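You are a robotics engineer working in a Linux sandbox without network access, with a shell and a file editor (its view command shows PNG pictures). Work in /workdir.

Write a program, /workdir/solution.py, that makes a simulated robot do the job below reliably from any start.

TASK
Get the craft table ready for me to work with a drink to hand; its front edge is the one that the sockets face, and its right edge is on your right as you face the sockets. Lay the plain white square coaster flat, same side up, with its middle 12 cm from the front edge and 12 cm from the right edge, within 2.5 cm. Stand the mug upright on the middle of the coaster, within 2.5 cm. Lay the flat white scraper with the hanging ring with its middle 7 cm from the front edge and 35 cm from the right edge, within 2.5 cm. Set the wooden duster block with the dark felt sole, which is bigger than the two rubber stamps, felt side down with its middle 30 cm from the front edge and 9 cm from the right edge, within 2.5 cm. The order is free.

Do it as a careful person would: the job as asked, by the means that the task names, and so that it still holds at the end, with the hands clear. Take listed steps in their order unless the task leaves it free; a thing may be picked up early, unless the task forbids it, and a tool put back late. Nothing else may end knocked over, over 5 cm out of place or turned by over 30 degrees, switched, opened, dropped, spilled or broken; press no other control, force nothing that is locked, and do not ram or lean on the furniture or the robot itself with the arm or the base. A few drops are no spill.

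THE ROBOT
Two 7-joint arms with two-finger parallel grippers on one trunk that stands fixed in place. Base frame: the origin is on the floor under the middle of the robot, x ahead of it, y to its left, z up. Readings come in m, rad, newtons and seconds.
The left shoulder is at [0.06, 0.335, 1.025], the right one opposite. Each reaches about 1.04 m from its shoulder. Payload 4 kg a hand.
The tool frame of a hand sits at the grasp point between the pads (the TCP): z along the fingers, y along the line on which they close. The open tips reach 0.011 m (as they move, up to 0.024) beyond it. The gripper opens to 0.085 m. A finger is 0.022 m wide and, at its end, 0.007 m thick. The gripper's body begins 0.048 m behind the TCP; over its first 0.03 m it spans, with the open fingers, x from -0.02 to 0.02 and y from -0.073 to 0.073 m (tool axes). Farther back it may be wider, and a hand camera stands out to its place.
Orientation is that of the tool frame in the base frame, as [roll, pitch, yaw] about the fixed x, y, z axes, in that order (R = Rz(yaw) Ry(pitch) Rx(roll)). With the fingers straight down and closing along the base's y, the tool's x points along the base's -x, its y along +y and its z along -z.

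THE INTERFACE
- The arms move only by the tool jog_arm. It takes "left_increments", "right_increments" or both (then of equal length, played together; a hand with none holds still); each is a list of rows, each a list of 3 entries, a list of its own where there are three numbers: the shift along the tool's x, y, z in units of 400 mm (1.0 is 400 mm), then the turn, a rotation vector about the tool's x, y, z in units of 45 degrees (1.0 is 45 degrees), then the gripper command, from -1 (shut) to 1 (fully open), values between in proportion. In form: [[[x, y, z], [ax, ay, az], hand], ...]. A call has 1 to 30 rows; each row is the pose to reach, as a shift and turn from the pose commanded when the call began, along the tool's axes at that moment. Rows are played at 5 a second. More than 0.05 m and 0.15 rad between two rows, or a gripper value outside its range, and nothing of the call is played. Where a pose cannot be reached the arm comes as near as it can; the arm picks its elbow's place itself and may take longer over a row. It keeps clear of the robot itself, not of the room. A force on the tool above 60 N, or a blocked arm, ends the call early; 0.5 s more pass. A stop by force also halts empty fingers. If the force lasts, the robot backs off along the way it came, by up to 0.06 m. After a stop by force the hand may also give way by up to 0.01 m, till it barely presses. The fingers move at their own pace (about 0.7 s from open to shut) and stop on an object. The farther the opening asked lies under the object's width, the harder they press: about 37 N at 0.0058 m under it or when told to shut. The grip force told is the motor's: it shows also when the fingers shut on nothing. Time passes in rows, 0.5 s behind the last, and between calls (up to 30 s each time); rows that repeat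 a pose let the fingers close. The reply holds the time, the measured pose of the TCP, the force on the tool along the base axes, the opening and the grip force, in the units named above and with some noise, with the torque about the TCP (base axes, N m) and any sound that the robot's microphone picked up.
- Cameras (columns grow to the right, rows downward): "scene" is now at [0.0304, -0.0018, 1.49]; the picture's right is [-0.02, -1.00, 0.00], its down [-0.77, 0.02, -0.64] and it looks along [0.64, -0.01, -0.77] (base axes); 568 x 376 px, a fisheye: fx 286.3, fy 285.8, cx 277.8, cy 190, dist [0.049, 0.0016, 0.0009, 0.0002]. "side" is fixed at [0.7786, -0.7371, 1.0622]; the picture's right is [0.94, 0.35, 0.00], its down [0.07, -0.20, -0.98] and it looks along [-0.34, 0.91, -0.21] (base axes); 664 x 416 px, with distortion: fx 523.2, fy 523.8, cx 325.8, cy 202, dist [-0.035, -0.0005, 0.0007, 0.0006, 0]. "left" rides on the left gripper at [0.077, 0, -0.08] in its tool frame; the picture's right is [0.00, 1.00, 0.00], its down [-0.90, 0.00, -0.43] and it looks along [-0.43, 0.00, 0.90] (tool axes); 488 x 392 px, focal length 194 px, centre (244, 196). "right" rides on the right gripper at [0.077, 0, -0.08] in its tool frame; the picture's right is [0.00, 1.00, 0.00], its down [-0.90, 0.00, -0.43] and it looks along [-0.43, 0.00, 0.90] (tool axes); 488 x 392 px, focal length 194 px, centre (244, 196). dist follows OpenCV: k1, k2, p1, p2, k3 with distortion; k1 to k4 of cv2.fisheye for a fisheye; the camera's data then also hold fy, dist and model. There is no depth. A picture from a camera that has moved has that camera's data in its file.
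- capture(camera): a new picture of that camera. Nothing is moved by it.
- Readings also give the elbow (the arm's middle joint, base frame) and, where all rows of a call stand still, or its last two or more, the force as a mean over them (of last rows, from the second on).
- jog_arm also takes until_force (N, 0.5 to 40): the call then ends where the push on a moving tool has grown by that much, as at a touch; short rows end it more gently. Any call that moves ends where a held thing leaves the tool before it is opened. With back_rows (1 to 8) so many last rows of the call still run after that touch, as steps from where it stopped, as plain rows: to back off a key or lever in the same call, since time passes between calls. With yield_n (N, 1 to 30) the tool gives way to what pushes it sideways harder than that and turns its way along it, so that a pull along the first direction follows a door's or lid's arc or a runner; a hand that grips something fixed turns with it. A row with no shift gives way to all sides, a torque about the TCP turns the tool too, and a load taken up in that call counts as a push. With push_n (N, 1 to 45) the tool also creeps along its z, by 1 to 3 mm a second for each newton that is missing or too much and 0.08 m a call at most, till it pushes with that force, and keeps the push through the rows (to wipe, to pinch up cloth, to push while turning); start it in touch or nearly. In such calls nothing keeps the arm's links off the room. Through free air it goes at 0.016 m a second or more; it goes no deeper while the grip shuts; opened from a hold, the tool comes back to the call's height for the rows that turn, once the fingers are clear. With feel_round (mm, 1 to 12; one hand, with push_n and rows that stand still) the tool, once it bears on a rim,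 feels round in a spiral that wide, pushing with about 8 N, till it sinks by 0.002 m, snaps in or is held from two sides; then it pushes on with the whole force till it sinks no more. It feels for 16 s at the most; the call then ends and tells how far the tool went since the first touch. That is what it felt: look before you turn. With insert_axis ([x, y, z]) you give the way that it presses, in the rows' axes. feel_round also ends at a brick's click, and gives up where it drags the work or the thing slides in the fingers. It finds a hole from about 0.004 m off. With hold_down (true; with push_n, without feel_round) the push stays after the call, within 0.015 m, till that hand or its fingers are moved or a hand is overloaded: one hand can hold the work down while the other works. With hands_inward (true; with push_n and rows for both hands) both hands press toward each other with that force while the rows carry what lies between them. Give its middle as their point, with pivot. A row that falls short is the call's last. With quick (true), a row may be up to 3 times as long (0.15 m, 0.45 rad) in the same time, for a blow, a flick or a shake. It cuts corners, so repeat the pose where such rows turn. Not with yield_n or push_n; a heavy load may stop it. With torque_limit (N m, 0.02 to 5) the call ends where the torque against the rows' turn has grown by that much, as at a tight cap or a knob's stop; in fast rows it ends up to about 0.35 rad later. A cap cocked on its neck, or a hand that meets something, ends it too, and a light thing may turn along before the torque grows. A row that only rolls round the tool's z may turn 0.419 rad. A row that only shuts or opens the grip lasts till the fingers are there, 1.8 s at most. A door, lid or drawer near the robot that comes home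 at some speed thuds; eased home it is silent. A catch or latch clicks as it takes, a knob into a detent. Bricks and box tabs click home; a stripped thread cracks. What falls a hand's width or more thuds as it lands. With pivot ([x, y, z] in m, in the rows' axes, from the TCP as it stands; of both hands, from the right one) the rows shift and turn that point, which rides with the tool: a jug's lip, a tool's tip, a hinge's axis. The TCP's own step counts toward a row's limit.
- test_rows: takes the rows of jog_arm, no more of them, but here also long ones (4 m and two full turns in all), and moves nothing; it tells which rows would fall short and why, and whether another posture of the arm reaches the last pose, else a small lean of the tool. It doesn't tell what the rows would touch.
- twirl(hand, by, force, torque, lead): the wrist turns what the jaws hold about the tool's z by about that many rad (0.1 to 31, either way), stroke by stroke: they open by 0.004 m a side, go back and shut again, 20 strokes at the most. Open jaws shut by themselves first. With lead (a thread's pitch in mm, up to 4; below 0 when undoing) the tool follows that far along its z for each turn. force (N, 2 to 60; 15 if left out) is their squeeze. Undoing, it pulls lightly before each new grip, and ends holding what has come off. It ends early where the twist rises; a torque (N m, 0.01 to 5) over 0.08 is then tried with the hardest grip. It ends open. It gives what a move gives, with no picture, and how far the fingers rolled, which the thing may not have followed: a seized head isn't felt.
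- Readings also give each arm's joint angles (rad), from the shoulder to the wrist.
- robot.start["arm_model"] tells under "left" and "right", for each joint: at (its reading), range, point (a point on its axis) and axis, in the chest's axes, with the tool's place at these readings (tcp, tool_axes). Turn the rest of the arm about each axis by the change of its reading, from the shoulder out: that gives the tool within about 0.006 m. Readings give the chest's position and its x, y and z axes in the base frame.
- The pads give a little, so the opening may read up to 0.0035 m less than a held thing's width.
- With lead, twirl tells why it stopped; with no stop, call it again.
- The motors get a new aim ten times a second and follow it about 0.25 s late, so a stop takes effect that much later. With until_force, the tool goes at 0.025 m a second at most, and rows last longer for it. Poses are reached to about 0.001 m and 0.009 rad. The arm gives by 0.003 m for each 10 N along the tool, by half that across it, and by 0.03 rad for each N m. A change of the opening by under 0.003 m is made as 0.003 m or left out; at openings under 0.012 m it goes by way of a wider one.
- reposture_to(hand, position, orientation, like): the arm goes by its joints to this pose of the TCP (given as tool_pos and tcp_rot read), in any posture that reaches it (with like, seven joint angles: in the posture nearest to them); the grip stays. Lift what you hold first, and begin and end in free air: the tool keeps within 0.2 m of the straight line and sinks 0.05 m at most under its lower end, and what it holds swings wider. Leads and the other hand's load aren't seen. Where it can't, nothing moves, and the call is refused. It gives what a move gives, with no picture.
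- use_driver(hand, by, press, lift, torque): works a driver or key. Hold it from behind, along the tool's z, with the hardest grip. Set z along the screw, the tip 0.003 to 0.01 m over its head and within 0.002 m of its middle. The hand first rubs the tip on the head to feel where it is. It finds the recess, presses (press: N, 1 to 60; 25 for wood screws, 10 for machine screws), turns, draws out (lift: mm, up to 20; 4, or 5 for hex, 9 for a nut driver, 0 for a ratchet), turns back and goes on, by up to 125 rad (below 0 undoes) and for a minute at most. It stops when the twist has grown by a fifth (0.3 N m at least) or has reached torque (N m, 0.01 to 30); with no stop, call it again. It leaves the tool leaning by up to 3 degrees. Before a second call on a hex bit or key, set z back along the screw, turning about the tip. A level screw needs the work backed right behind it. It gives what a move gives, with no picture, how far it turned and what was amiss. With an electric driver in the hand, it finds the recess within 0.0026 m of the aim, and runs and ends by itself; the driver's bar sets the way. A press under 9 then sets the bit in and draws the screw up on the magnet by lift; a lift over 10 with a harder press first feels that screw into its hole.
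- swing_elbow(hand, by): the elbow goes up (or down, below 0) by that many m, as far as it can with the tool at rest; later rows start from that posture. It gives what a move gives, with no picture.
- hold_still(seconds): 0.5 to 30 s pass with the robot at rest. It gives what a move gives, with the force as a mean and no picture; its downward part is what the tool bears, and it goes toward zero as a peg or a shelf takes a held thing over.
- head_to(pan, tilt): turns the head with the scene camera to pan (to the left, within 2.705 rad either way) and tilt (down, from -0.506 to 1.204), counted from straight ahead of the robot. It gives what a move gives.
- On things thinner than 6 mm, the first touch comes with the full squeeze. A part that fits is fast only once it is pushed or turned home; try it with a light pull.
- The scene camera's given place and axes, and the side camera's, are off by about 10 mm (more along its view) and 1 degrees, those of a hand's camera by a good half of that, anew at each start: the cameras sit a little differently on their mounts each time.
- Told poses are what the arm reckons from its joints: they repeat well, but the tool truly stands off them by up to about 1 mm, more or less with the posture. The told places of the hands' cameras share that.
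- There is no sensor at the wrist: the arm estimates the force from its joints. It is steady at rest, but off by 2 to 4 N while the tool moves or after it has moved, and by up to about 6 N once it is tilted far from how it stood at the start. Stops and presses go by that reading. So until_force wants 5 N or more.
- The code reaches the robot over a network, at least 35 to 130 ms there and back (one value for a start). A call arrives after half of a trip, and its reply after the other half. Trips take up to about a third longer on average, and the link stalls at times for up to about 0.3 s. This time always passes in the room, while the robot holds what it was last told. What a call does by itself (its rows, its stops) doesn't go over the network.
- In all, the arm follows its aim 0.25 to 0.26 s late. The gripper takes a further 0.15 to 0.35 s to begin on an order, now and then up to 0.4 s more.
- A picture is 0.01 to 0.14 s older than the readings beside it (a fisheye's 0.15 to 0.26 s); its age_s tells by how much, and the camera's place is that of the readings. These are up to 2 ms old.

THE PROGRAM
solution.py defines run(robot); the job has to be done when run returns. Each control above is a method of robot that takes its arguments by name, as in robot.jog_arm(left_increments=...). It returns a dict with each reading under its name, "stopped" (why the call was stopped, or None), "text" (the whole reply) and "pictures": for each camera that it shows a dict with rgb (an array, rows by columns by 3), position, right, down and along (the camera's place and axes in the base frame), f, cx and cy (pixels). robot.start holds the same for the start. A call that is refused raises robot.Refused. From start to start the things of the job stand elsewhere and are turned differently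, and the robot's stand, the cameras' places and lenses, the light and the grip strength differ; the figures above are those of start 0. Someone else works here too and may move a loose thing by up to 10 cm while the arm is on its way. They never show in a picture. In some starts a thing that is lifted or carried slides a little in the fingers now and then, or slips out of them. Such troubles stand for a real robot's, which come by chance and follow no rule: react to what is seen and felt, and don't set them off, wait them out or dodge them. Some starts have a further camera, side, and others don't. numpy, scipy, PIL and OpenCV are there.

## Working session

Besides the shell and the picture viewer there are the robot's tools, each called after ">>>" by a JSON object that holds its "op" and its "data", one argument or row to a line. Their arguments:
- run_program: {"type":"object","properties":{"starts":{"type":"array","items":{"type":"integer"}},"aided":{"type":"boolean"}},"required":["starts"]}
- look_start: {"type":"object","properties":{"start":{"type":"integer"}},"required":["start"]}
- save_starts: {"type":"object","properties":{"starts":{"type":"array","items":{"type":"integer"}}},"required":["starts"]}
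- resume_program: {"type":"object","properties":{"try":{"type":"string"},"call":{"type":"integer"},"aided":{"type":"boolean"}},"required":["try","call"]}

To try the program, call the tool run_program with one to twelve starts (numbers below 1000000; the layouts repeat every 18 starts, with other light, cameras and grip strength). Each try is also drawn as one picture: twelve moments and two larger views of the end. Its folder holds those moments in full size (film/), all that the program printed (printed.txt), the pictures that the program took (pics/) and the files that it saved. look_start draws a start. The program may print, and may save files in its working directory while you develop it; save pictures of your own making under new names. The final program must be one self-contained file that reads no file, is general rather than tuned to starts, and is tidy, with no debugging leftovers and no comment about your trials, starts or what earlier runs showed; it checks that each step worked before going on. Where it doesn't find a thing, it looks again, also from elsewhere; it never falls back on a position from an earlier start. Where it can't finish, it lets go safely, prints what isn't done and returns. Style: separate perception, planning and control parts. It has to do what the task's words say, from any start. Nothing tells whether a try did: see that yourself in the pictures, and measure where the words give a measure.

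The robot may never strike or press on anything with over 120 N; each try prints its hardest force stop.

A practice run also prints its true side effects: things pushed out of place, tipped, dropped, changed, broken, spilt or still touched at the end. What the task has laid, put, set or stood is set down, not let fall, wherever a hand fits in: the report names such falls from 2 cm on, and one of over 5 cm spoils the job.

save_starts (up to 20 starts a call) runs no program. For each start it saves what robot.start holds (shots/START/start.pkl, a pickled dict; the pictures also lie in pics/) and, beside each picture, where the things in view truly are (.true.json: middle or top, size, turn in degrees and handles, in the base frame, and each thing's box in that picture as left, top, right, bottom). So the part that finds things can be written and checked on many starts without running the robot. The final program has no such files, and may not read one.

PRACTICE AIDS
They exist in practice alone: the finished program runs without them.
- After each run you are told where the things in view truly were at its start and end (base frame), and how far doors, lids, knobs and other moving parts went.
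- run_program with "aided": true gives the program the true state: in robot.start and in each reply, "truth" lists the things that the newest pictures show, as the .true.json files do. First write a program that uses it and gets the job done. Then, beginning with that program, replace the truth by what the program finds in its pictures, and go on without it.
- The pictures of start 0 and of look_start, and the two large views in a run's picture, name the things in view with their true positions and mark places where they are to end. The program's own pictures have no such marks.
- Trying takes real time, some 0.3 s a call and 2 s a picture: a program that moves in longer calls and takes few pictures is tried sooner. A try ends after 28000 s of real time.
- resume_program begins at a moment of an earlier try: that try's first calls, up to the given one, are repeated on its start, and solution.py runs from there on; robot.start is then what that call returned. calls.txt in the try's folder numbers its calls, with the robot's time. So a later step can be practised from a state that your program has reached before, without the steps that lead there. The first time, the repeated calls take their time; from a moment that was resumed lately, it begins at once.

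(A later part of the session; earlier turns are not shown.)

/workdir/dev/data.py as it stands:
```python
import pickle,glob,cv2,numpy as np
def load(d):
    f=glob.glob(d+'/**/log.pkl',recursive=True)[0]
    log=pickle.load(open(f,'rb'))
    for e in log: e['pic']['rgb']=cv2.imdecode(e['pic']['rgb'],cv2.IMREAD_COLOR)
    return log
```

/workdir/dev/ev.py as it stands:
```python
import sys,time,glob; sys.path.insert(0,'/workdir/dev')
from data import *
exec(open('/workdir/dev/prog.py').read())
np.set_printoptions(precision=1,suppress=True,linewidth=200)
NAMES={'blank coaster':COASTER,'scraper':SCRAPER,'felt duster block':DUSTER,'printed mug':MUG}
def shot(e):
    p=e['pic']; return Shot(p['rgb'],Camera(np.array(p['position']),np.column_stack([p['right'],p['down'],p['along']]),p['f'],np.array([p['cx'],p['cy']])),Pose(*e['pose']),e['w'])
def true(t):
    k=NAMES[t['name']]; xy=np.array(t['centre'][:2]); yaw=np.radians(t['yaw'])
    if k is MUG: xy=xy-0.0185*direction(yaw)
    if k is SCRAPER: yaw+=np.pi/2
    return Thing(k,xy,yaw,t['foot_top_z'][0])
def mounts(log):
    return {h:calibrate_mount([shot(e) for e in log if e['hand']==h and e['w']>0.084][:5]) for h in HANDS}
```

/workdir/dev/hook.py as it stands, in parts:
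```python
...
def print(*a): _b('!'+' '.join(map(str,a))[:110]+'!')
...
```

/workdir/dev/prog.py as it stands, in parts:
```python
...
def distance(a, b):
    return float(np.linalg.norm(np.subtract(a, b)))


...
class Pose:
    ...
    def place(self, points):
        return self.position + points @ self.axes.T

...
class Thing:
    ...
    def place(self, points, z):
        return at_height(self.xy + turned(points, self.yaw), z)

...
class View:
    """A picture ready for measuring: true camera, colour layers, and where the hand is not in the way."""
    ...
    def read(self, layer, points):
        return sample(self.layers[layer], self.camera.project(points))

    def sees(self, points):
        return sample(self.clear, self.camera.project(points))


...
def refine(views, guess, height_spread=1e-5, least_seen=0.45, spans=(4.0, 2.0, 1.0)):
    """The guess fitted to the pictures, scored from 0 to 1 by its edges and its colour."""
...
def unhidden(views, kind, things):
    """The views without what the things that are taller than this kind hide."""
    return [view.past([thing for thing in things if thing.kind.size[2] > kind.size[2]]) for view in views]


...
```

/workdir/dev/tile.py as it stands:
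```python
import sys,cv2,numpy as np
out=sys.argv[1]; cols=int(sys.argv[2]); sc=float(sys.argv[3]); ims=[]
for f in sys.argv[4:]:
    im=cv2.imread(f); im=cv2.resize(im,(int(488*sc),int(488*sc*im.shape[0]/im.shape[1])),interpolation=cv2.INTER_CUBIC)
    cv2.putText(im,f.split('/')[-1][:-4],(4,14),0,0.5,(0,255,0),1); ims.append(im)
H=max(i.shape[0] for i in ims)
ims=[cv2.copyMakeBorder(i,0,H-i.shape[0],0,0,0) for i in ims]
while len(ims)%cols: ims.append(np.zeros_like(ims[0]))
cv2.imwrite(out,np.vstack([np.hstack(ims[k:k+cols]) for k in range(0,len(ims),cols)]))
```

>>> {"op": "run_program", "data": {
  "starts": [37,38,39,40,41,42,43,44,53],
  "aided": true
}}

```text
start 37: the program ran to its end; ended at 200 s after 111 calls; force stops 0; side effects: none; picture: runs/007_start37/film.png
truly, at the start (base frame, m): blank coaster middle [0.602, 0.393, 0.744], turned 126.0 degrees; craft table top top [0.87, 0.36, 0.74], turned -90.0 degrees; printed mug middle [0.625, 0.007, 0.787], turned -90.0 degrees; scraper middle [0.681, -0.172, 0.744], turned -93.0 degrees; felt duster block middle [0.765, -0.135, 0.756], turned -1.0 degrees; kraft gift box middle [0.76, 0.18, 0.755], turned -87.0 degrees; rubber stamp middle [0.76, 0.32, 0.754], turned -84.0 degrees; embossing folder with copper foil middle [0.765, -0.01, 0.744], turned -90.0 degrees; rubber stamp middle [0.765, 0.4, 0.754], turned -83.0 degrees; open blue ink pad middle [0.88, 0.16, 0.747], turned -90.0 degrees
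truly, at the end (base frame, m): blank coaster middle [0.572, -0.284, 0.744], turned 102.0 degrees; craft table top top [0.87, 0.36, 0.74], turned -90.0 degrees; printed mug middle [0.573, -0.299, 0.795], turned -89.0 degrees; scraper middle [0.52, -0.051, 0.744], turned -93.0 degrees; felt duster block middle [0.751, -0.31, 0.756], turned -1.0 degrees; sealing wax block middle [0.75, 0.535, 0.746], turned -90.0 degrees; powdered gift tag middle [0.76, 0.599, 0.743], turned -85.0 degrees
truly, parts that move: embossing press crank turns from 0 (shut) to 1130 (open) degrees: 0 at the start, 0 to 0 on the way, 0 at the end; embossing press pressure knob turns from 0 (shut) to 120 (open) degrees: 0 at the start, 0 to 0 on the way, 0 at the end; sealing wax pot power switch turns from -12 (shut) to 12 (open) degrees: -12 at the start, -12 to -12 on the way, -12 at the end; embossing heat tool power switch turns from -12 (shut) to 12 (open) degrees: -12 at the start, -12 to -12 on the way, -12 at the end; embossing press bed slides from 0 (shut) to 235 (open) mm: 0 at the start, 0 to 0 on the way, 0 at the end
<m:0.97/1mm/0 d:0.89/1mm/1 c:0.96/1mm/-1 s:0.91/0mm/0> dR cL cR sR mR [track m:0.99/1mm/1 moved 82] mR <m:0.90/1mm/2 d:0.98/1mm/-0 c:0.82/0mm/1 s:0.97/1mm/0> !The coaster, the mug, the scraper and the duster are in place.! ERR c4 s1 d1 m15 axis4 t199.7 pics34

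start 38: the program ran to its end; ended at 261 s after 153 calls; force stops 0; side effects: none; picture: runs/007_start38/film.png
truly, at the start (base frame, m): blank coaster middle [0.522, 0.198, 0.744], turned 67.0 degrees; craft table top top [0.82, 0.36, 0.74], turned -90.0 degrees; printed mug middle [0.522, 0.051, 0.787], turned -90.0 degrees; scraper middle [0.631, -0.172, 0.744], turned -93.0 degrees; felt duster block middle [0.715, -0.135, 0.756], turned -1.0 degrees; kraft gift box middle [0.71, 0.18, 0.755], turned -87.0 degrees; rubber stamp middle [0.71, 0.32, 0.754], turned -84.0 degrees; embossing folder with copper foil middle [0.715, -0.01, 0.744], turned -90.0 degrees; rubber stamp middle [0.715, 0.4, 0.754], turned -83.0 degrees; open blue ink pad middle [0.83, 0.16, 0.747], turned -90.0 degrees; open red ink pad middle [0.83, 0.28, 0.747], turned -90.0 degrees; embossing press crank middle [0.878, -0.135, 0.863], turned to 0.0 degrees (shut 0.0, open 1130.0); sealing wax block middle [0.71, 0.495, 0.746], turned -65.0 degrees
truly, at the end (base frame, m): blank coaster middle [0.521, -0.28, 0.744], turned 70.0 degrees; craft table top top [0.82, 0.36, 0.74], turned -90.0 degrees; printed mug middle [0.522, -0.295, 0.795], turned -87.0 degrees; scraper middle [0.47, -0.052, 0.744], turned -93.0 degrees; felt duster block middle [0.699, -0.31, 0.756], turned 0.0 degrees; sealing wax block middle [0.71, 0.495, 0.746], turned -65.0 degrees; powdered gift tag middle [0.71, 0.599, 0.743], turned -85.0 degrees; rubber stamp middle [0.715, 0.4, 0.754], turned -83.0 degrees; wooden star topper middle [0.711, 0.737, 0.744], turned -70.0 degrees
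truly, parts that move: embossing press crank turns from 0 (shut) to 1130 (open) degrees: 0 at the start, 0 to 0 on the way, 0 at the end; sealing wax pot power switch turns from -12 (shut) to 12 (open) degrees: -12 at the start, -12 to -12 on the way, -12 at the end; embossing heat tool power switch turns from -12 (shut) to 12 (open) degrees: -12 at the start, -12 to -12 on the way, -12 at the end; embossing press bed slides from 0 (shut) to 235 (open) mm: 0 at the start, 0 to 0 on the way, 0 at the end
<m:0.92/2mm/0 d:0.85/1mm/1 c:0.76/3mm/0 s:0.77/2mm/1> dR !Looking again: stopped in row 4 (right hand): the held thing left the tool; the commanded pose is now the meas! <m:0.91/1mm/0 d:0.91/1mm/-2 c:0.77/1mm/1 s:0.79/1mm/-0> dR [track d:0.99/0mm/-0 moved 94] dR mL cL cR sR mR <m:0.83/0mm/0 d:0.97/1mm/-0 c:0.72/1mm/-0 s:0.65/2mm/-0> !The coaster, the mug, the scraper and the duster are in place.! ERR c1 s2 d1 m15 axis3 t261.0 pics48

start 39: the program ran to its end; ended at 197 s after 106 calls; force stops 0; side effects: none; picture: runs/007_start39/film.png
truly, at the start (base frame, m): blank coaster middle [0.663, 0.481, 0.744], turned -103.0 degrees; craft table top top [0.87, 0.41, 0.74], turned -90.0 degrees; printed mug middle [0.674, 0.053, 0.787], turned -90.0 degrees; scraper middle [0.681, -0.122, 0.744], turned -93.0 degrees; felt duster block middle [0.765, -0.085, 0.756], turned -1.0 degrees; kraft gift box middle [0.76, 0.23, 0.755], turned -87.0 degrees; rubber stamp middle [0.76, 0.37, 0.754], turned -84.0 degrees; embossing folder with copper foil middle [0.765, 0.04, 0.744], turned -90.0 degrees
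truly, at the end (base frame, m): blank coaster middle [0.568, -0.232, 0.744], turned -121.0 degrees; craft table top top [0.87, 0.41, 0.74], turned -90.0 degrees; printed mug middle [0.57, -0.246, 0.795], turned -90.0 degrees; scraper middle [0.52, -0.003, 0.744], turned -93.0 degrees; felt duster block middle [0.75, -0.262, 0.756], turned 0.0 degrees; sealing wax block middle [0.76, 0.545, 0.746], turned -65.0 degrees; rubber stamp middle [0.765, 0.45, 0.754], turned -83.0 degrees; powdered gift tag middle [0.76, 0.649, 0.743], turned -85.0 degrees
truly, parts that move: embossing press crank turns from 0 (shut) to 1130 (open) degrees: 0 at the start, 0 to 0 on the way, 0 at the end; embossing press pressure knob turns from 0 (shut) to 120 (open) degrees: 0 at the start, 0 to 0 on the way, 0 at the end; embossing press roller yoke slides from 0 (shut) to 4 (open) mm: -0 at the start, -0 to -0 on the way, -0 at the end; embossing press pressure roller turns from 0 (shut) to 360 (open) degrees: 0 at the start, 0 to 0 on the way, 0 at the end; sealing wax pot power switch turns from -12 (shut) to 12 (open) degrees: -12 at the start, -12 to -12 on the way, -12 at the end; embossing heat tool power switch turns from -12 (shut) to 12 (open) degrees: -12 at the start, -12 to -12 on the way, -12 at the end; embossing press bed slides from 0 (shut) to 235 (open) mm: 0 at the start, 0 to 0 on the way, 0 at the end
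<m:0.94/1mm/0 d:0.98/1mm/0 c:0.98/1mm/-1 s:0.90/1mm/1> dR cL cR sR mR <m:0.91/1mm/3 d:0.98/1mm/-0 c:0.65/0mm/0 s:0.82/2mm/-1> !The coaster, the mug, the scraper and the duster are in place.! ERR c3 s3 d2 m14 axis5 t196.7 pics32

start 40: the program ran to its end; ended at 252 s after 138 calls; force stops 0; side effects: none; picture: runs/007_start40/film.png
truly, at the start (base frame, m): blank coaster middle [0.581, 0.588, 0.744], turned -6.0 degrees; craft table top top [0.87, 0.51, 0.74], turned -90.0 degrees; printed mug middle [0.636, 0.266, 0.787], turned -90.0 degrees; scraper middle [0.681, -0.022, 0.744], turned -93.0 degrees; felt duster block middle [0.765, 0.015, 0.756], turned -1.0 degrees; rubber stamp middle [0.76, 0.47, 0.754], turned -84.0 degrees; kraft gift box middle [0.76, 0.33, 0.755], turned -87.0 degrees; rubber stamp middle [0.765, 0.55, 0.754], turned -83.0 degrees
truly, at the end (base frame, m): blank coaster middle [0.571, -0.126, 0.744], turned -24.0 degrees; craft table top top [0.87, 0.51, 0.74], turned -90.0 degrees; printed mug middle [0.571, -0.139, 0.795], turned -91.0 degrees; scraper middle [0.522, 0.101, 0.744], turned -93.0 degrees; felt duster block middle [0.752, -0.159, 0.756], turned 0.0 degrees; rubber stamp middle [0.765, 0.55, 0.754], turned -83.0 degrees; rubber stamp middle [0.76, 0.47, 0.754], turned -84.0 degrees
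truly, parts that move: embossing press crank turns from 0 (shut) to 1130 (open) degrees: 0 at the start, 0 to 0 on the way, 0 at the end; embossing press pressure knob turns from 0 (shut) to 120 (open) degrees: 0 at the start, 0 to 0 on the way, 0 at the end; embossing press roller yoke slides from 0 (shut) to 4 (open) mm: -0 at the start, -0 to -0 on the way, -0 at the end; embossing press pressure roller turns from 0 (shut) to 360 (open) degrees: 0 at the start, 0 to 0 on the way, 0 at the end; sealing wax pot power switch turns from -12 (shut) to 12 (open) degrees: -12 at the start, -12 to -12 on the way, -12 at the end; embossing heat tool power switch turns from -12 (shut) to 12 (open) degrees: -12 at the start, -12 to -12 on the way, -12 at the end; embossing press bed slides from 0 (shut) to 235 (open) mm: 0 at the start, 0 to 0 on the way, 0 at the end
<d:0.64/8mm/1 c:0.88/2mm/0 s:0.85/4mm/0> <m:0.72/2mm/0 d:0.62/5mm/0 c:0.93/3mm/0 s:0.86/3mm/-0> dR mL cL cL sL mL <m:0.60/1mm/4 d:0.93/4mm/-1 c:0.63/2mm/-0 s:0.73/3mm/-0> !The coaster, the mug, the scraper and the duster are in place.! ERR c4 s2 d2 m13 axis6 t252.0 pics43

start 41: the program ran to its end; ended at 263 s after 143 calls; force stops 0; side effects: none; picture: runs/007_start41/film.png
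truly, at the start (base frame, m): blank coaster middle [0.627, 0.408, 0.744], turned -88.0 degrees; craft table top top [0.97, 0.46, 0.74], turned -90.0 degrees; printed mug middle [0.585, 0.169, 0.787], turned -90.0 degrees; scraper middle [0.781, -0.072, 0.744], turned -93.0 degrees; felt duster block middle [0.865, -0.035, 0.756], turned -1.0 degrees
truly, at the end (base frame, m): blank coaster middle [0.671, -0.181, 0.744], turned -79.0 degrees; craft table top top [0.97, 0.46, 0.74], turned -90.0 degrees; printed mug middle [0.67, -0.196, 0.795], turned -90.0 degrees; scraper middle [0.621, 0.049, 0.744], turned -93.0 degrees; felt duster block middle [0.851, -0.211, 0.756], turned 0.0 degrees
truly, parts that move: embossing press crank turns from 0 (shut) to 1130 (open) degrees: 0 at the start, 0 to 0 on the way, 0 at the end; embossing press pressure knob turns from 0 (shut) to 120 (open) degrees: 0 at the start, 0 to 0 on the way, 0 at the end; embossing press roller yoke slides from 0 (shut) to 4 (open) mm: -0 at the start, -0 to -0 on the way, -0 at the end; embossing press pressure roller turns from 0 (shut) to 360 (open) degrees: 0 at the start, 0 to 0 on the way, 0 at the end; sealing wax pot power switch turns from -12 (shut) to 12 (open) degrees: -12 at the start, -12 to -12 on the way, -12 at the end; embossing heat tool power switch turns from -12 (shut) to 12 (open) degrees: -12 at the start, -12 to -12 on the way, -12 at the end; embossing press bed slides from 0 (shut) to 235 (open) mm: 0 at the start, 0 to 0 on the way, 0 at the end
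<m:0.96/1mm/0 d:0.98/2mm/0 c:0.98/1mm/0 s:0.91/1mm/0> dR !Looking again: stopped in row 4 (right hand): the held thing left the tool; the commanded pose is now the meas! <m:0.99/1mm/0 d:0.94/2mm/1 c:0.98/1mm/0 s:0.91/1mm/-0> dR cL cL cR mL sR <m:0.90/1mm/3 d:0.95/1mm/-0 c:0.78/1mm/-0 s:0.94/1mm/0> !The coaster, the mug, the scraper and the duster are in place.! ERR c1 s1 d1 m15 axis4 t262.5 pics44

start 42: the program ran to its end; ended at 289 s after 153 calls; force stops 0; side effects: none; picture: runs/007_start42/film.png
truly, at the start (base frame, m): blank coaster middle [0.68, 0.496, 0.744], turned 149.0 degrees; craft table top top [0.97, 0.41, 0.74], turned -90.0 degrees; printed mug middle [0.759, 0.23, 0.787], turned -90.0 degrees; scraper middle [0.781, -0.122, 0.744], turned -93.0 degrees; felt duster block middle [0.865, -0.085, 0.756], turned -1.0 degrees; kraft gift box middle [0.86, 0.23, 0.755], turned -87.0 degrees; rubber stamp middle [0.86, 0.37, 0.754], turned -84.0 degrees; rubber stamp middle [0.865, 0.45, 0.754], turned -83.0 degrees; embossing folder with copper foil middle [0.865, 0.04, 0.744], turned -90.0 degrees
truly, at the end (base frame, m): blank coaster middle [0.677, -0.229, 0.744], turned 114.0 degrees; craft table top top [0.97, 0.41, 0.74], turned -90.0 degrees; printed mug middle [0.681, -0.245, 0.795], turned -112.0 degrees; scraper middle [0.621, -0.002, 0.744], turned -93.0 degrees; felt duster block middle [0.852, -0.263, 0.756], turned 0.0 degrees
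truly, parts that move: embossing press crank turns from 0 (shut) to 1130 (open) degrees: 0 at the start, 0 to 0 on the way, 0 at the end; embossing press pressure knob turns from 0 (shut) to 120 (open) degrees: 0 at the start, 0 to 0 on the way, 0 at the end; embossing press pressure roller turns from 0 (shut) to 360 (open) degrees: 0 at the start, 0 to 0 on the way, 0 at the end; sealing wax pot power switch turns from -12 (shut) to 12 (open) degrees: -12 at the start, -12 to -12 on the way, -12 at the end; embossing heat tool power switch turns from -12 (shut) to 12 (open) degrees: -12 at the start, -12 to -12 on the way, -12 at the end; embossing press bed slides from 0 (shut) to 235 (open) mm: 0 at the start, 0 to 0 on the way, 0 at the end
<m:0.82/2mm/0 d:0.81/1mm/1 c:0.95/2mm/-0 s:0.73/3mm/1> dR [track d:0.99/1mm/-0 moved 85] dR !Looking again: stopped in row 12 (right hand): the held thing left the tool; the commanded pose is now the mea! <m:0.81/2mm/0 d:0.80/1mm/-0 c:0.92/1mm/0 s:0.77/2mm/0> dR cL cR sR mL <m:0.80/1mm/1 d:0.97/2mm/-0 c:0.74/3mm/0> <m:0.84/1mm/1 d:0.97/3mm/-0 c:0.76/3mm/0 s:0.88/3mm/1> !The coaster, the mug, the scraper and the duster are in place.! ERR c7 s2 d4 m16 axis11 t288.6 pics48

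start 43: the program ran to its end; ended at 238 s after 131 calls; force stops 0; side effects: none; picture: runs/007_start43/film.png
truly, at the start (base frame, m): blank coaster middle [0.641, 0.259, 0.744], turned 152.0 degrees; craft table top top [0.97, 0.31, 0.74], turned -90.0 degrees; printed mug middle [0.635, -0.05, 0.787], turned -90.0 degrees; scraper middle [0.781, -0.222, 0.744], turned -93.0 degrees; felt duster block middle [0.865, -0.185, 0.756], turned -1.0 degrees
truly, at the end (base frame, m): blank coaster middle [0.667, -0.333, 0.744], turned 154.0 degrees; craft table top top [0.97, 0.31, 0.74], turned -90.0 degrees; printed mug middle [0.669, -0.346, 0.795], turned -90.0 degrees; scraper middle [0.62, -0.102, 0.744], turned -93.0 degrees; felt duster block middle [0.853, -0.355, 0.756], turned 1.0 degrees
truly, parts that move: embossing press crank turns from 0 (shut) to 1130 (open) degrees: 0 at the start, 0 to 0 on the way, 0 at the end; embossing press pressure knob turns from 0 (shut) to 120 (open) degrees: 0 at the start, 0 to 0 on the way, 0 at the end; embossing press roller yoke slides from 0 (shut) to 4 (open) mm: -0 at the start, -0 to -0 on the way, -0 at the end; embossing press pressure roller turns from 0 (shut) to 360 (open) degrees: 0 at the start, 0 to 0 on the way, 0 at the end; sealing wax pot power switch turns from -12 (shut) to 12 (open) degrees: -12 at the start, -12 to -12 on the way, -12 at the end; embossing heat tool power switch turns from -12 (shut) to 12 (open) degrees: -12 at the start, -12 to -12 on the way, -12 at the end; embossing press bed slides from 0 (shut) to 235 (open) mm: 0 at the start, 0 to 0 on the way, 0 at the end
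<m:0.95/1mm/0 d:0.91/2mm/1 c:0.69/3mm/1 s:0.75/3mm/1> dR !Looking again: stopped in row 18 (right hand): the held thing left the tool; the commanded pose is now the mea! <m:0.91/1mm/0 d:0.93/2mm/-1 c:0.72/6mm/1 s:0.86/2mm/-0> mR cL cR mR sR <m:0.89/2mm/3 d:0.92/2mm/-1 c:0.75/3mm/-1 s:0.65/5mm/1> !The coaster, the mug, the scraper and the duster are in place.! ERR c4 s2 d6 m13 axis6 t237.4 pics42

start 44: the program ran to its end; ended at 286 s after 158 calls; force stops 0; side effects: none; picture: runs/007_start44/film.png
truly, at the start (base frame, m): blank coaster middle [0.457, 0.378, 0.744], turned 171.0 degrees; craft table top top [0.82, 0.36, 0.74], turned -90.0 degrees; printed mug middle [0.47, -0.056, 0.787], turned -90.0 degrees; scraper middle [0.631, -0.172, 0.744], turned -93.0 degrees; felt duster block middle [0.715, -0.135, 0.756], turned -1.0 degrees
truly, at the end (base frame, m): blank coaster middle [0.521, -0.278, 0.744], turned -165.0 degrees; craft table top top [0.82, 0.36, 0.74], turned -90.0 degrees; printed mug middle [0.524, -0.293, 0.795], turned -88.0 degrees; scraper middle [0.472, -0.052, 0.744], turned -93.0 degrees; felt duster block middle [0.701, -0.311, 0.756], turned -1.0 degrees; sealing wax block middle [0.7, 0.535, 0.746], turned -90.0 degrees; sealing wax block middle [0.71, 0.495, 0.746], turned -65.0 degrees; powdered gift tag middle [0.71, 0.599, 0.743], turned -85.0 degrees; backing disc middle [0.705, 0.67, 0.742], turned -90.0 degrees; rubber stamp middle [0.715, 0.4, 0.754], turned -83.0 degrees; wooden star topper middle [0.711, 0.737, 0.744], turned -70.0 degrees
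truly, parts that move: embossing press crank turns from 0 (shut) to 1130 (open) degrees: 0 at the start, 0 to 0 on the way, 0 at the end; embossing press pressure knob turns from 0 (shut) to 120 (open) degrees: 0 at the start, 0 to 0 on the way, 0 at the end; embossing press roller yoke slides from 0 (shut) to 4 (open) mm: -0 at the start, -0 to -0 on the way, -0 at the end; sealing wax pot power switch turns from -12 (shut) to 12 (open) degrees: -12 at the start, -12 to -12 on the way, -12 at the end; embossing heat tool power switch turns from -12 (shut) to 12 (open) degrees: -12 at the start, -12 to -12 on the way, -12 at the end; embossing press pressure roller turns from 0 (shut) to 360 (open) degrees: 0 at the start, 0 to 0 on the way, 0 at the end; embossing press bed slides from 0 (shut) to 235 (open) mm: 0 at the start, 0 to 0 on the way, 0 at the end
<m:0.70/6mm/0 d:0.84/2mm/1 c:0.97/2mm/1 s:0.78/2mm/1> dR mL cL cR mR !Looking again: the fingers met something on their way down to the mug! <m:0.78/1mm/2 d:0.92/0mm/0 c:0.86/2mm/-0 s:0.71/5mm/0> mR sR <m:0.72/0mm/1 d:0.94/0mm/0 c:0.68/2mm/0> <m:0.78/1mm/1 d:0.94/1mm/-0 c:0.69/2mm/0> <m:0.81/1mm/1 d:0.93/1mm/-0 c:0.70/2mm/0 s:0.83/3mm/1> !The coaster, the mug, the scraper and the duster are in place.! ERR c2 s3 d1 m15 axis4 t286.4 pics52

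start 53: the program ran to its end; ended at 222 s after 125 calls; force stops 0; side effects: none; picture: runs/007_start53/film.png
truly, at the start (base frame, m): blank coaster middle [0.706, 0.446, 0.744], turned 17.0 degrees; craft table top top [1.02, 0.51, 0.74], turned -90.0 degrees; printed mug middle [0.734, 0.097, 0.787], turned -90.0 degrees; scraper middle [0.831, -0.022, 0.744], turned -93.0 degrees; felt duster block middle [0.915, 0.015, 0.756], turned -1.0 degrees
truly, at the end (base frame, m): blank coaster middle [0.714, -0.131, 0.744], turned 23.0 degrees; craft table top top [1.02, 0.51, 0.74], turned -90.0 degrees; printed mug middle [0.717, -0.146, 0.795], turned -90.0 degrees; scraper middle [0.667, 0.099, 0.744], turned -94.0 degrees; felt duster block middle [0.899, -0.16, 0.756], turned 0.0 degrees
truly, parts that move: embossing press crank turns from 0 (shut) to 1130 (open) degrees: 0 at the start, 0 to 0 on the way, 0 at the end; embossing press pressure roller turns from 0 (shut) to 360 (open) degrees: 0 at the start, 0 to 0 on the way, 0 at the end; sealing wax pot power switch turns from -12 (shut) to 12 (open) degrees: -12 at the start, -12 to -12 on the way, -12 at the end; embossing heat tool power switch turns from -12 (shut) to 12 (open) degrees: -12 at the start, -12 to -12 on the way, -12 at the end; embossing press bed slides from 0 (shut) to 235 (open) mm: 0 at the start, 0 to 0 on the way, 0 at the end
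<m:0.75/1mm/0 d:0.83/1mm/0 c:0.95/3mm/-0 s:0.89/1mm/-0> dR mL cL cL mL sL <m:0.83/0mm/3 d:0.90/1mm/0 c:0.69/1mm/0 s:0.87/0mm/-0> !The coaster, the mug, the scraper and the duster are in place.! ERR c6 s3 d1 m15 axis5 t221.9 pics38
```

```bash
cd /workdir && for s in 38 41 42 43; do echo "== $s"; grep -B5 -A3 '^!Looking' runs/007_start$s/trace.txt | cut -c1-125; done; echo == 44; grep -B9 -A3 '^!Looking' runs/007_start44/trace.txt | cut -c1-135; grep -h -i "hardest\|force stop" runs/007_start44/printed.txt | head -3; grep -h "^sag" runs/007*/trace.txt | awk '{print}' | sort -t' ' -k100 | awk 'NR%4==0' | head -20
```

```text
== 38
  19 t46.9 r n2 [0.7156, -0.1354, 0.8134] w0.0852 g0.1 F[-1.0, 0.1, 3.0] [] 
  20 t50.1 r n13 [0.7158, -0.1345, 0.7774] w0.0852 g0.0 F[0.2, 1.3, 2.9] ['until_force'] 
still True d:0.99/1mm/1 moved 0
  22 t52.4 r n2 [0.7158, -0.1344, 0.7775] w0.0532 g22.1 F[-0.3, 1.5, 2.8] [] 
  23 t54.1 r n4 [0.7155, -0.135, 0.801] w0.0392 g2.1 F[-1.5, 1.2, 1.0] [] stopped in row 4 (right hand): the held thing left 
!Looking again: stopped in row 4 (right hand): the held thing left the tool; the commanded pose is now the meas!
  24 t55.7 r n17 [0.7159, -0.1345, 0.7986] w0.0 g18.6 F[-0.7, 0.9, 1.9] ['until_force'] stopped in row 5 (right hand): the fo
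  25 t57.5 r n2 [0.7155, -0.1348, 0.7981] w0.0852 g0.0 F[-1.2, 1.5, 3.1] [] 
  26 t59.3 r n6 [0.7152, -0.1351, 0.9231] w0.0852 g0.0 F[-1.4, 1.0, 1.6] [] 
== 41
  19 t49.0 r n2 [0.862, -0.0341, 0.8114] w0.0851 g0.1 F[0.9, -1.3, 1.0] [] 
  20 t52.2 r n13 [0.8617, -0.0343, 0.7745] w0.0851 g0.0 F[-0.5, 0.5, 2.4] ['until_force'] 
still True d:0.88/1mm/1 moved 0
  22 t54.4 r n2 [0.8619, -0.0339, 0.7748] w0.0531 g29.9 F[-0.9, -0.4, 1.8] [] 
  23 t56.0 r n4 [0.8615, -0.0345, 0.7988] w0.0421 g0.0 F[0.7, -0.4, -0.9] [] stopped in row 4 (right hand): the held thing le
!Looking again: stopped in row 4 (right hand): the held thing left the tool; the commanded pose is now the meas!
  24 t57.6 r n17 [0.862, -0.0342, 0.7981] w0.0 g24.5 F[0.2, -1.6, 0.7] ['until_force'] stopped in row 5 (right hand): the for
  25 t59.6 r n2 [0.8617, -0.035, 0.7973] w0.0849 g0.1 F[0.7, -1.9, 0.7] [] 
  26 t61.3 r n6 [0.8616, -0.0345, 0.9213] w0.0849 g0.1 F[-0.9, -0.1, -1.0] [] 
== 42
  26 t57.8 r n13 [0.9417, -0.0731, 0.7765] w0.0852 g0.1 F[-0.5, -0.4, 0.2] ['until_force'] 
still True d:0.99/1mm/-0 moved 0
  28 t60.2 r n2 [0.9418, -0.0731, 0.7769] w0.0528 g42.5 F[-0.9, -0.1, 0.2] [] 
  29 t61.3 r n3 [0.942, -0.0731, 0.7922] w0.0528 g42.6 F[0.2, 0.1, -0.5] [] 
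  30 t65.0 r n21 [0.8889, -0.1847, 0.7957] w0.0 g32.6 F[1.2, 1.0, 1.3] [] stopped in row 12 (right hand): the held thing left
!Looking again: stopped in row 12 (right hand): the held thing left the tool; the commanded pose is now the mea!
  31 t66.9 r n6 [0.8894, -0.1842, 0.9249] w0.0 g32.6 F[-0.3, 0.2, 0.2] [] 
  32 t69.4 r n10 [0.6564, -0.2352, 0.9433] w0.0852 g0.0 F[1.2, 0.5, -1.6] [] 
  34 t71.6 r n8 [0.8247, -0.1828, 0.9436] w0.0852 g0.0 F[0.7, -1.5, 1.4] [] 
== 43
  20 t52.7 r n13 [0.8622, -0.1851, 0.7779] w0.0851 g0.0 F[-1.8, -0.8, 2.4] ['until_force'] 
still True d:0.98/0mm/1 moved 0
  22 t55.0 r n2 [0.8623, -0.1849, 0.7784] w0.0531 g40.7 F[-1.9, -0.7, 3.8] [] 
  23 t56.4 r n4 [0.8618, -0.1852, 0.8016] w0.0531 g41.0 F[-1.1, -1.5, 0.1] [] 
  24 t61.2 r n18 [0.848, -0.3635, 0.7985] w0.0 g30.1 F[-2.1, -1.1, -0.3] [] stopped in row 18 (right hand): the held thing le
!Looking again: stopped in row 18 (right hand): the held thing left the tool; the commanded pose is now the mea!
  25 t63.0 r n6 [0.8476, -0.3631, 0.9235] w0.0 g30.5 F[-1.1, -1.4, 0.0] [] 
  26 t64.8 r n6 [0.7398, -0.2954, 0.9435] w0.0851 g0.0 F[-0.9, -0.3, 0.9] [] 
  28 t67.5 r n10 [0.546, -0.1426, 0.9434] w0.0851 g0.0 F[-1.6, -0.7, -0.1] [] 
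== 44
  75 t146.6 r n6 [0.4967, -0.2965, 0.9244] w0.0851 g0.0 F[0.0, -0.7, -1.9] [] 
track c:0.97/1mm/0 moved 3
MOVE mug right h15 l32 t0 [0.229 0.329] -> [0.119 0.128]
  78 t150.2 r n11 [0.5936, -0.0443, 0.9243] w0.0352 g0.1 F[-2.6, 0.0, -0.4] [] 
track m:0.94/1mm/2 moved 1
  80 t151.6 r n3 [0.6171, -0.039, 0.8815] w0.0352 g0.0 F[-1.4, 1.7, -1.5] [] 
track m:0.69/1mm/-1 moved 0
  82 t152.9 r n2 [0.6187, -0.0371, 0.8823] w0.0352 g0.0 F[-1.2, 0.0, -2.8] [] 
  83 t156.0 r n15 [0.6192, -0.0378, 0.8421] w0.0352 g0.1 F[-3.1, 2.9, -1.2] ['until_force'] stopped in row 13 (right hand): the force o
!Looking again: the fingers met something on their way down to the mug!
  84 t157.5 r n4 [0.6183, -0.0371, 0.9236] w0.0352 g0.0 F[-0.4, -0.6, -0.6] [] 
  85 t161.1 r n15 [0.576, -0.4209, 0.9443] w0.0848 g0.0 F[1.0, 1.2, 0.1] [] 
  87 t163.6 r n8 [0.3979, -0.3883, 0.9442] w0.0848 g0.1 F[-0.5, 1.0, 0.8] [] 
sag [ 0.5 -0.3 -1.3] true [-0.4 -1.  -4.6] tilt 1
sag [ 1.6  0.3 -1.6] true [ 1.2  0.5 -3.6] tilt 1
sag [-0.1 -3.  -7.7] true [  3.3  -4.4 -12. ] tilt 6
sag [-0.3 -1.5  1.6] true [ 0.8 -3.  -2.1] tilt 1
sag [-1.4  2.1  5.3] true [-1.8  0.4  0.6] tilt 1
sag [0.5 1.3 0.1] true [ 0.8  0.9 -3.6] tilt 1
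sag [2.6 0.2 0.8] true [ 1.9 -0.4 -2.6] tilt 1
```

```bash
cd /workdir && python3 - <<'EOF'
import glob,re,collections,numpy as np
d=collections.defaultdict(list)
for f in glob.glob('runs/00[67]*/trace.txt'):
    for l in open(f):
        m=re.match(r'(track|still \w+) (\w):([\d.]+)/(\d+)mm/(-?\d+)',l)
        if m: d[m[1],m[2]].append((float(m[3]),int(m[4]),abs(int(m[5])),f[14:16]))
        elif 'NONE' in l: print(f,l)
for k,v in sorted(d.items()): print(k,len(v),'lowest',[(a[0],a[3]) for a in sorted(v)[:5]],'max err',max(a[1] for a in v),'max yaw',max(a[2] for a in v))
EOF
ls runs/007_start40/pics | grep png | tr '\n' ' '
```

```text
('still True', 'c') 21 lowest [(0.72, '44'), (0.74, '43'), (0.77, '42'), (0.77, '39'), (0.79, '42')] max err 2 max yaw 1
('still True', 'd') 13 lowest [(0.76, '44'), (0.79, '40'), (0.81, '53'), (0.82, '0/'), (0.87, '41')] max err 4 max yaw 2
('still True', 'm') 16 lowest [(0.52, '53'), (0.64, '44'), (0.65, '38'), (0.67, '40'), (0.67, '40')] max err 2 max yaw 15
('still True', 's') 10 lowest [(0.73, '42'), (0.74, '43'), (0.78, '53'), (0.79, '38'), (0.81, '44')] max err 4 max yaw 1
('track', 'c') 63 lowest [(0.69, '44'), (0.76, '43'), (0.77, '42'), (0.77, '44'), (0.8, '38')] max err 3 max yaw 1
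('track', 'd') 40 lowest [(0.81, '40'), (0.81, '40'), (0.89, '53'), (0.98, '0/'), (0.99, '38')] max err 3 max yaw 2
('track', 'm') 54 lowest [(0.69, '44'), (0.69, '44'), (0.75, '43'), (0.77, '38'), (0.78, '0/')] max err 2 max yaw 15
('track', 's') 30 lowest [(0.8, '44'), (0.81, '42'), (0.85, '38'), (0.87, '0/'), (0.9, '44')] max err 3 max yaw 1
000_left.png 000_right.png 000_scene.png 000_side.png 005_right.png 007_right.png 009_right.png 013_left.png 016_left.png 020_right.png 024_left.png 027_left.png 029_left.png 035_right.png 037_right.png 039_right.png 043_right.png 053_right.png 058_left.png 060_left.png 064_left.png 067_left.png 069_left.png 078_left.png 081_left.png 083_left.png 087_left.png 093_left.png 096_left.png 099_left.png 102_left.png 108_left.png 111_left.png 113_left.png 118_left.png 127_left.png 131_left.png 133_left.png 136_left.png 139_left.png 143_left.png 150_left.png 153_right.png 155_right.png 158_right.png 160_right.png 163_left.png 
```

```bash
cd /workdir/dev && cat > e9.py <<'EOF'
exec(open('/workdir/dev/ev.py').read())
def groups(log):
    out=[]; cur=[]
    for e in log:
        if e['tag']=='': cur.append(e)
        elif cur: out.append(cur); cur=[]
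    return out+([cur] if cur else [])
if __name__=='__main__':
  for d in sys.argv[1:]:
    log=load(d); M=mounts(log); print(d,{h:np.round(m*1000,1) for h,m in M.items()})
    for g in groups(log)[:1]+groups(log)[-1:]:
        V=[View(shot(e),M[e['hand']]) for e in g[:5]]; K=g[-1]['known']; T=[true(K[n]) for n in NAMES]
        for t in T:
            vs=unhidden(V,t.kind,T); j=refine(vs,t); s=f'{t.kind.name:8s} joint {j.score:.2f} |'
            for v,e in zip(vs,g):
                vis=v.sees(t.place(t.kind.outline[:,:2],t.top)).mean()
                if vis>0.2:
                    r=refine([v],t,least_seen=0.1); s+=f" {e['hand'][0]} vis{vis:.1f} d{distance(v.camera.position,t.base):.2f} {r.score:.2f} {distance(r.xy,t.xy)*1000:.0f}mm |"
            print(s)
EOF
python3 e9.py ../runs/007_start40 ../runs/007_start44; cd ..; python3 dev/tile.py dev/t.png 3 1.0 runs/007_start40/pics/{007_right,009_right,013_left,016_left,155_right,160_right}.png
```

```text
../runs/007_start40 {'left': array([-1. ,  1.6,  7.7,  0.1,  2.7,  1.5]), 'right': array([-1.8, -4.9,  7.9, -0.3,  0. , -3.1])}
coaster  joint 0.97 | l vis0.7 d0.40 0.97 3mm | l vis1.0 d0.31 0.98 3mm |
scraper  joint 0.91 | r vis0.9 d0.48 0.90 4mm | r vis0.9 d0.37 0.99 4mm | r vis0.9 d0.32 0.94 2mm | l vis0.5 d0.48 0.80 5mm |
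duster   joint 0.84 | r vis1.0 d0.52 0.99 8mm | r vis1.0 d0.43 0.99 8mm | r vis1.0 d0.32 0.99 3mm | l vis0.6 d0.47 0.94 5mm |
mug      joint 0.70 | r vis1.0 d0.39 0.94 4mm | l vis0.8 d0.32 0.95 2mm |
coaster  joint 0.59 | r vis0.5 d0.34 0.81 3mm | r vis0.6 d0.33 0.75 3mm | r vis0.4 d0.32 0.50 2mm | r vis0.5 d0.33 0.71 1mm | l vis0.5 d0.46 0.81 4mm |
scraper  joint 0.81 | r vis0.4 d0.49 0.98 2mm | r vis1.0 d0.45 0.96 5mm | r vis1.0 d0.32 0.97 2mm | l vis1.0 d0.32 0.92 3mm |
duster   joint 0.96 | r vis1.0 d0.32 0.99 5mm | r vis0.5 d0.41 0.99 6mm | r vis1.0 d0.33 0.98 2mm | r vis0.5 d0.43 0.93 2mm |
mug      joint 0.84 | r vis0.4 d0.34 0.85 3mm | r vis1.0 d0.32 0.90 4mm | r vis0.6 d0.31 0.94 1mm | r vis1.0 d0.32 0.88 1mm |
../runs/007_start44 {'left': array([ 4.6, -1.4, -0.4,  0.3, -0.6, -1.1]), 'right': array([-6.7, -2.8, -3.4,  0. , -0. ,  2.4])}
coaster  joint 0.98 | l vis0.3 d0.40 0.99 3mm | l vis0.8 d0.33 0.98 2mm |
scraper  joint 0.91 | r vis0.9 d0.44 0.86 2mm | r vis0.9 d0.38 0.98 2mm | r vis0.9 d0.33 0.96 2mm | l vis0.7 d0.48 0.87 3mm |
duster   joint 0.94 | r vis1.0 d0.46 0.99 1mm | r vis1.0 d0.43 0.99 1mm | r vis1.0 d0.33 0.99 2mm | l vis0.7 d0.46 0.90 3mm |
mug      joint 0.99 | r vis0.6 d0.47 0.99 3mm | r vis0.3 d0.44 0.99 2mm | r vis0.4 d0.36 0.99 1mm |
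coaster  joint 0.72 | r vis0.3 d0.35 0.67 2mm | r vis0.6 d0.34 0.75 1mm | r vis0.5 d0.34 0.67 3mm | r vis0.6 d0.35 0.87 3mm | r vis0.5 d0.47 0.76 6mm |
scraper  joint 0.78 | r vis1.0 d0.50 0.88 8mm | r vis1.0 d0.45 0.94 5mm | r vis1.0 d0.33 0.95 2mm | r vis1.0 d0.34 0.88 3mm |
duster   joint 0.87 | r vis1.0 d0.34 0.99 0mm | r vis0.7 d0.42 0.99 3mm | r vis1.0 d0.35 0.98 3mm | r vis0.6 d0.44 0.93 4mm | r vis0.2 d0.56 0.99 10mm |
mug      joint 0.89 | r vis0.5 d0.35 0.91 2mm | r vis1.0 d0.33 0.92 1mm | r vis0.6 d0.33 0.97 2mm | r vis1.0 d0.34 0.91 3mm |
```

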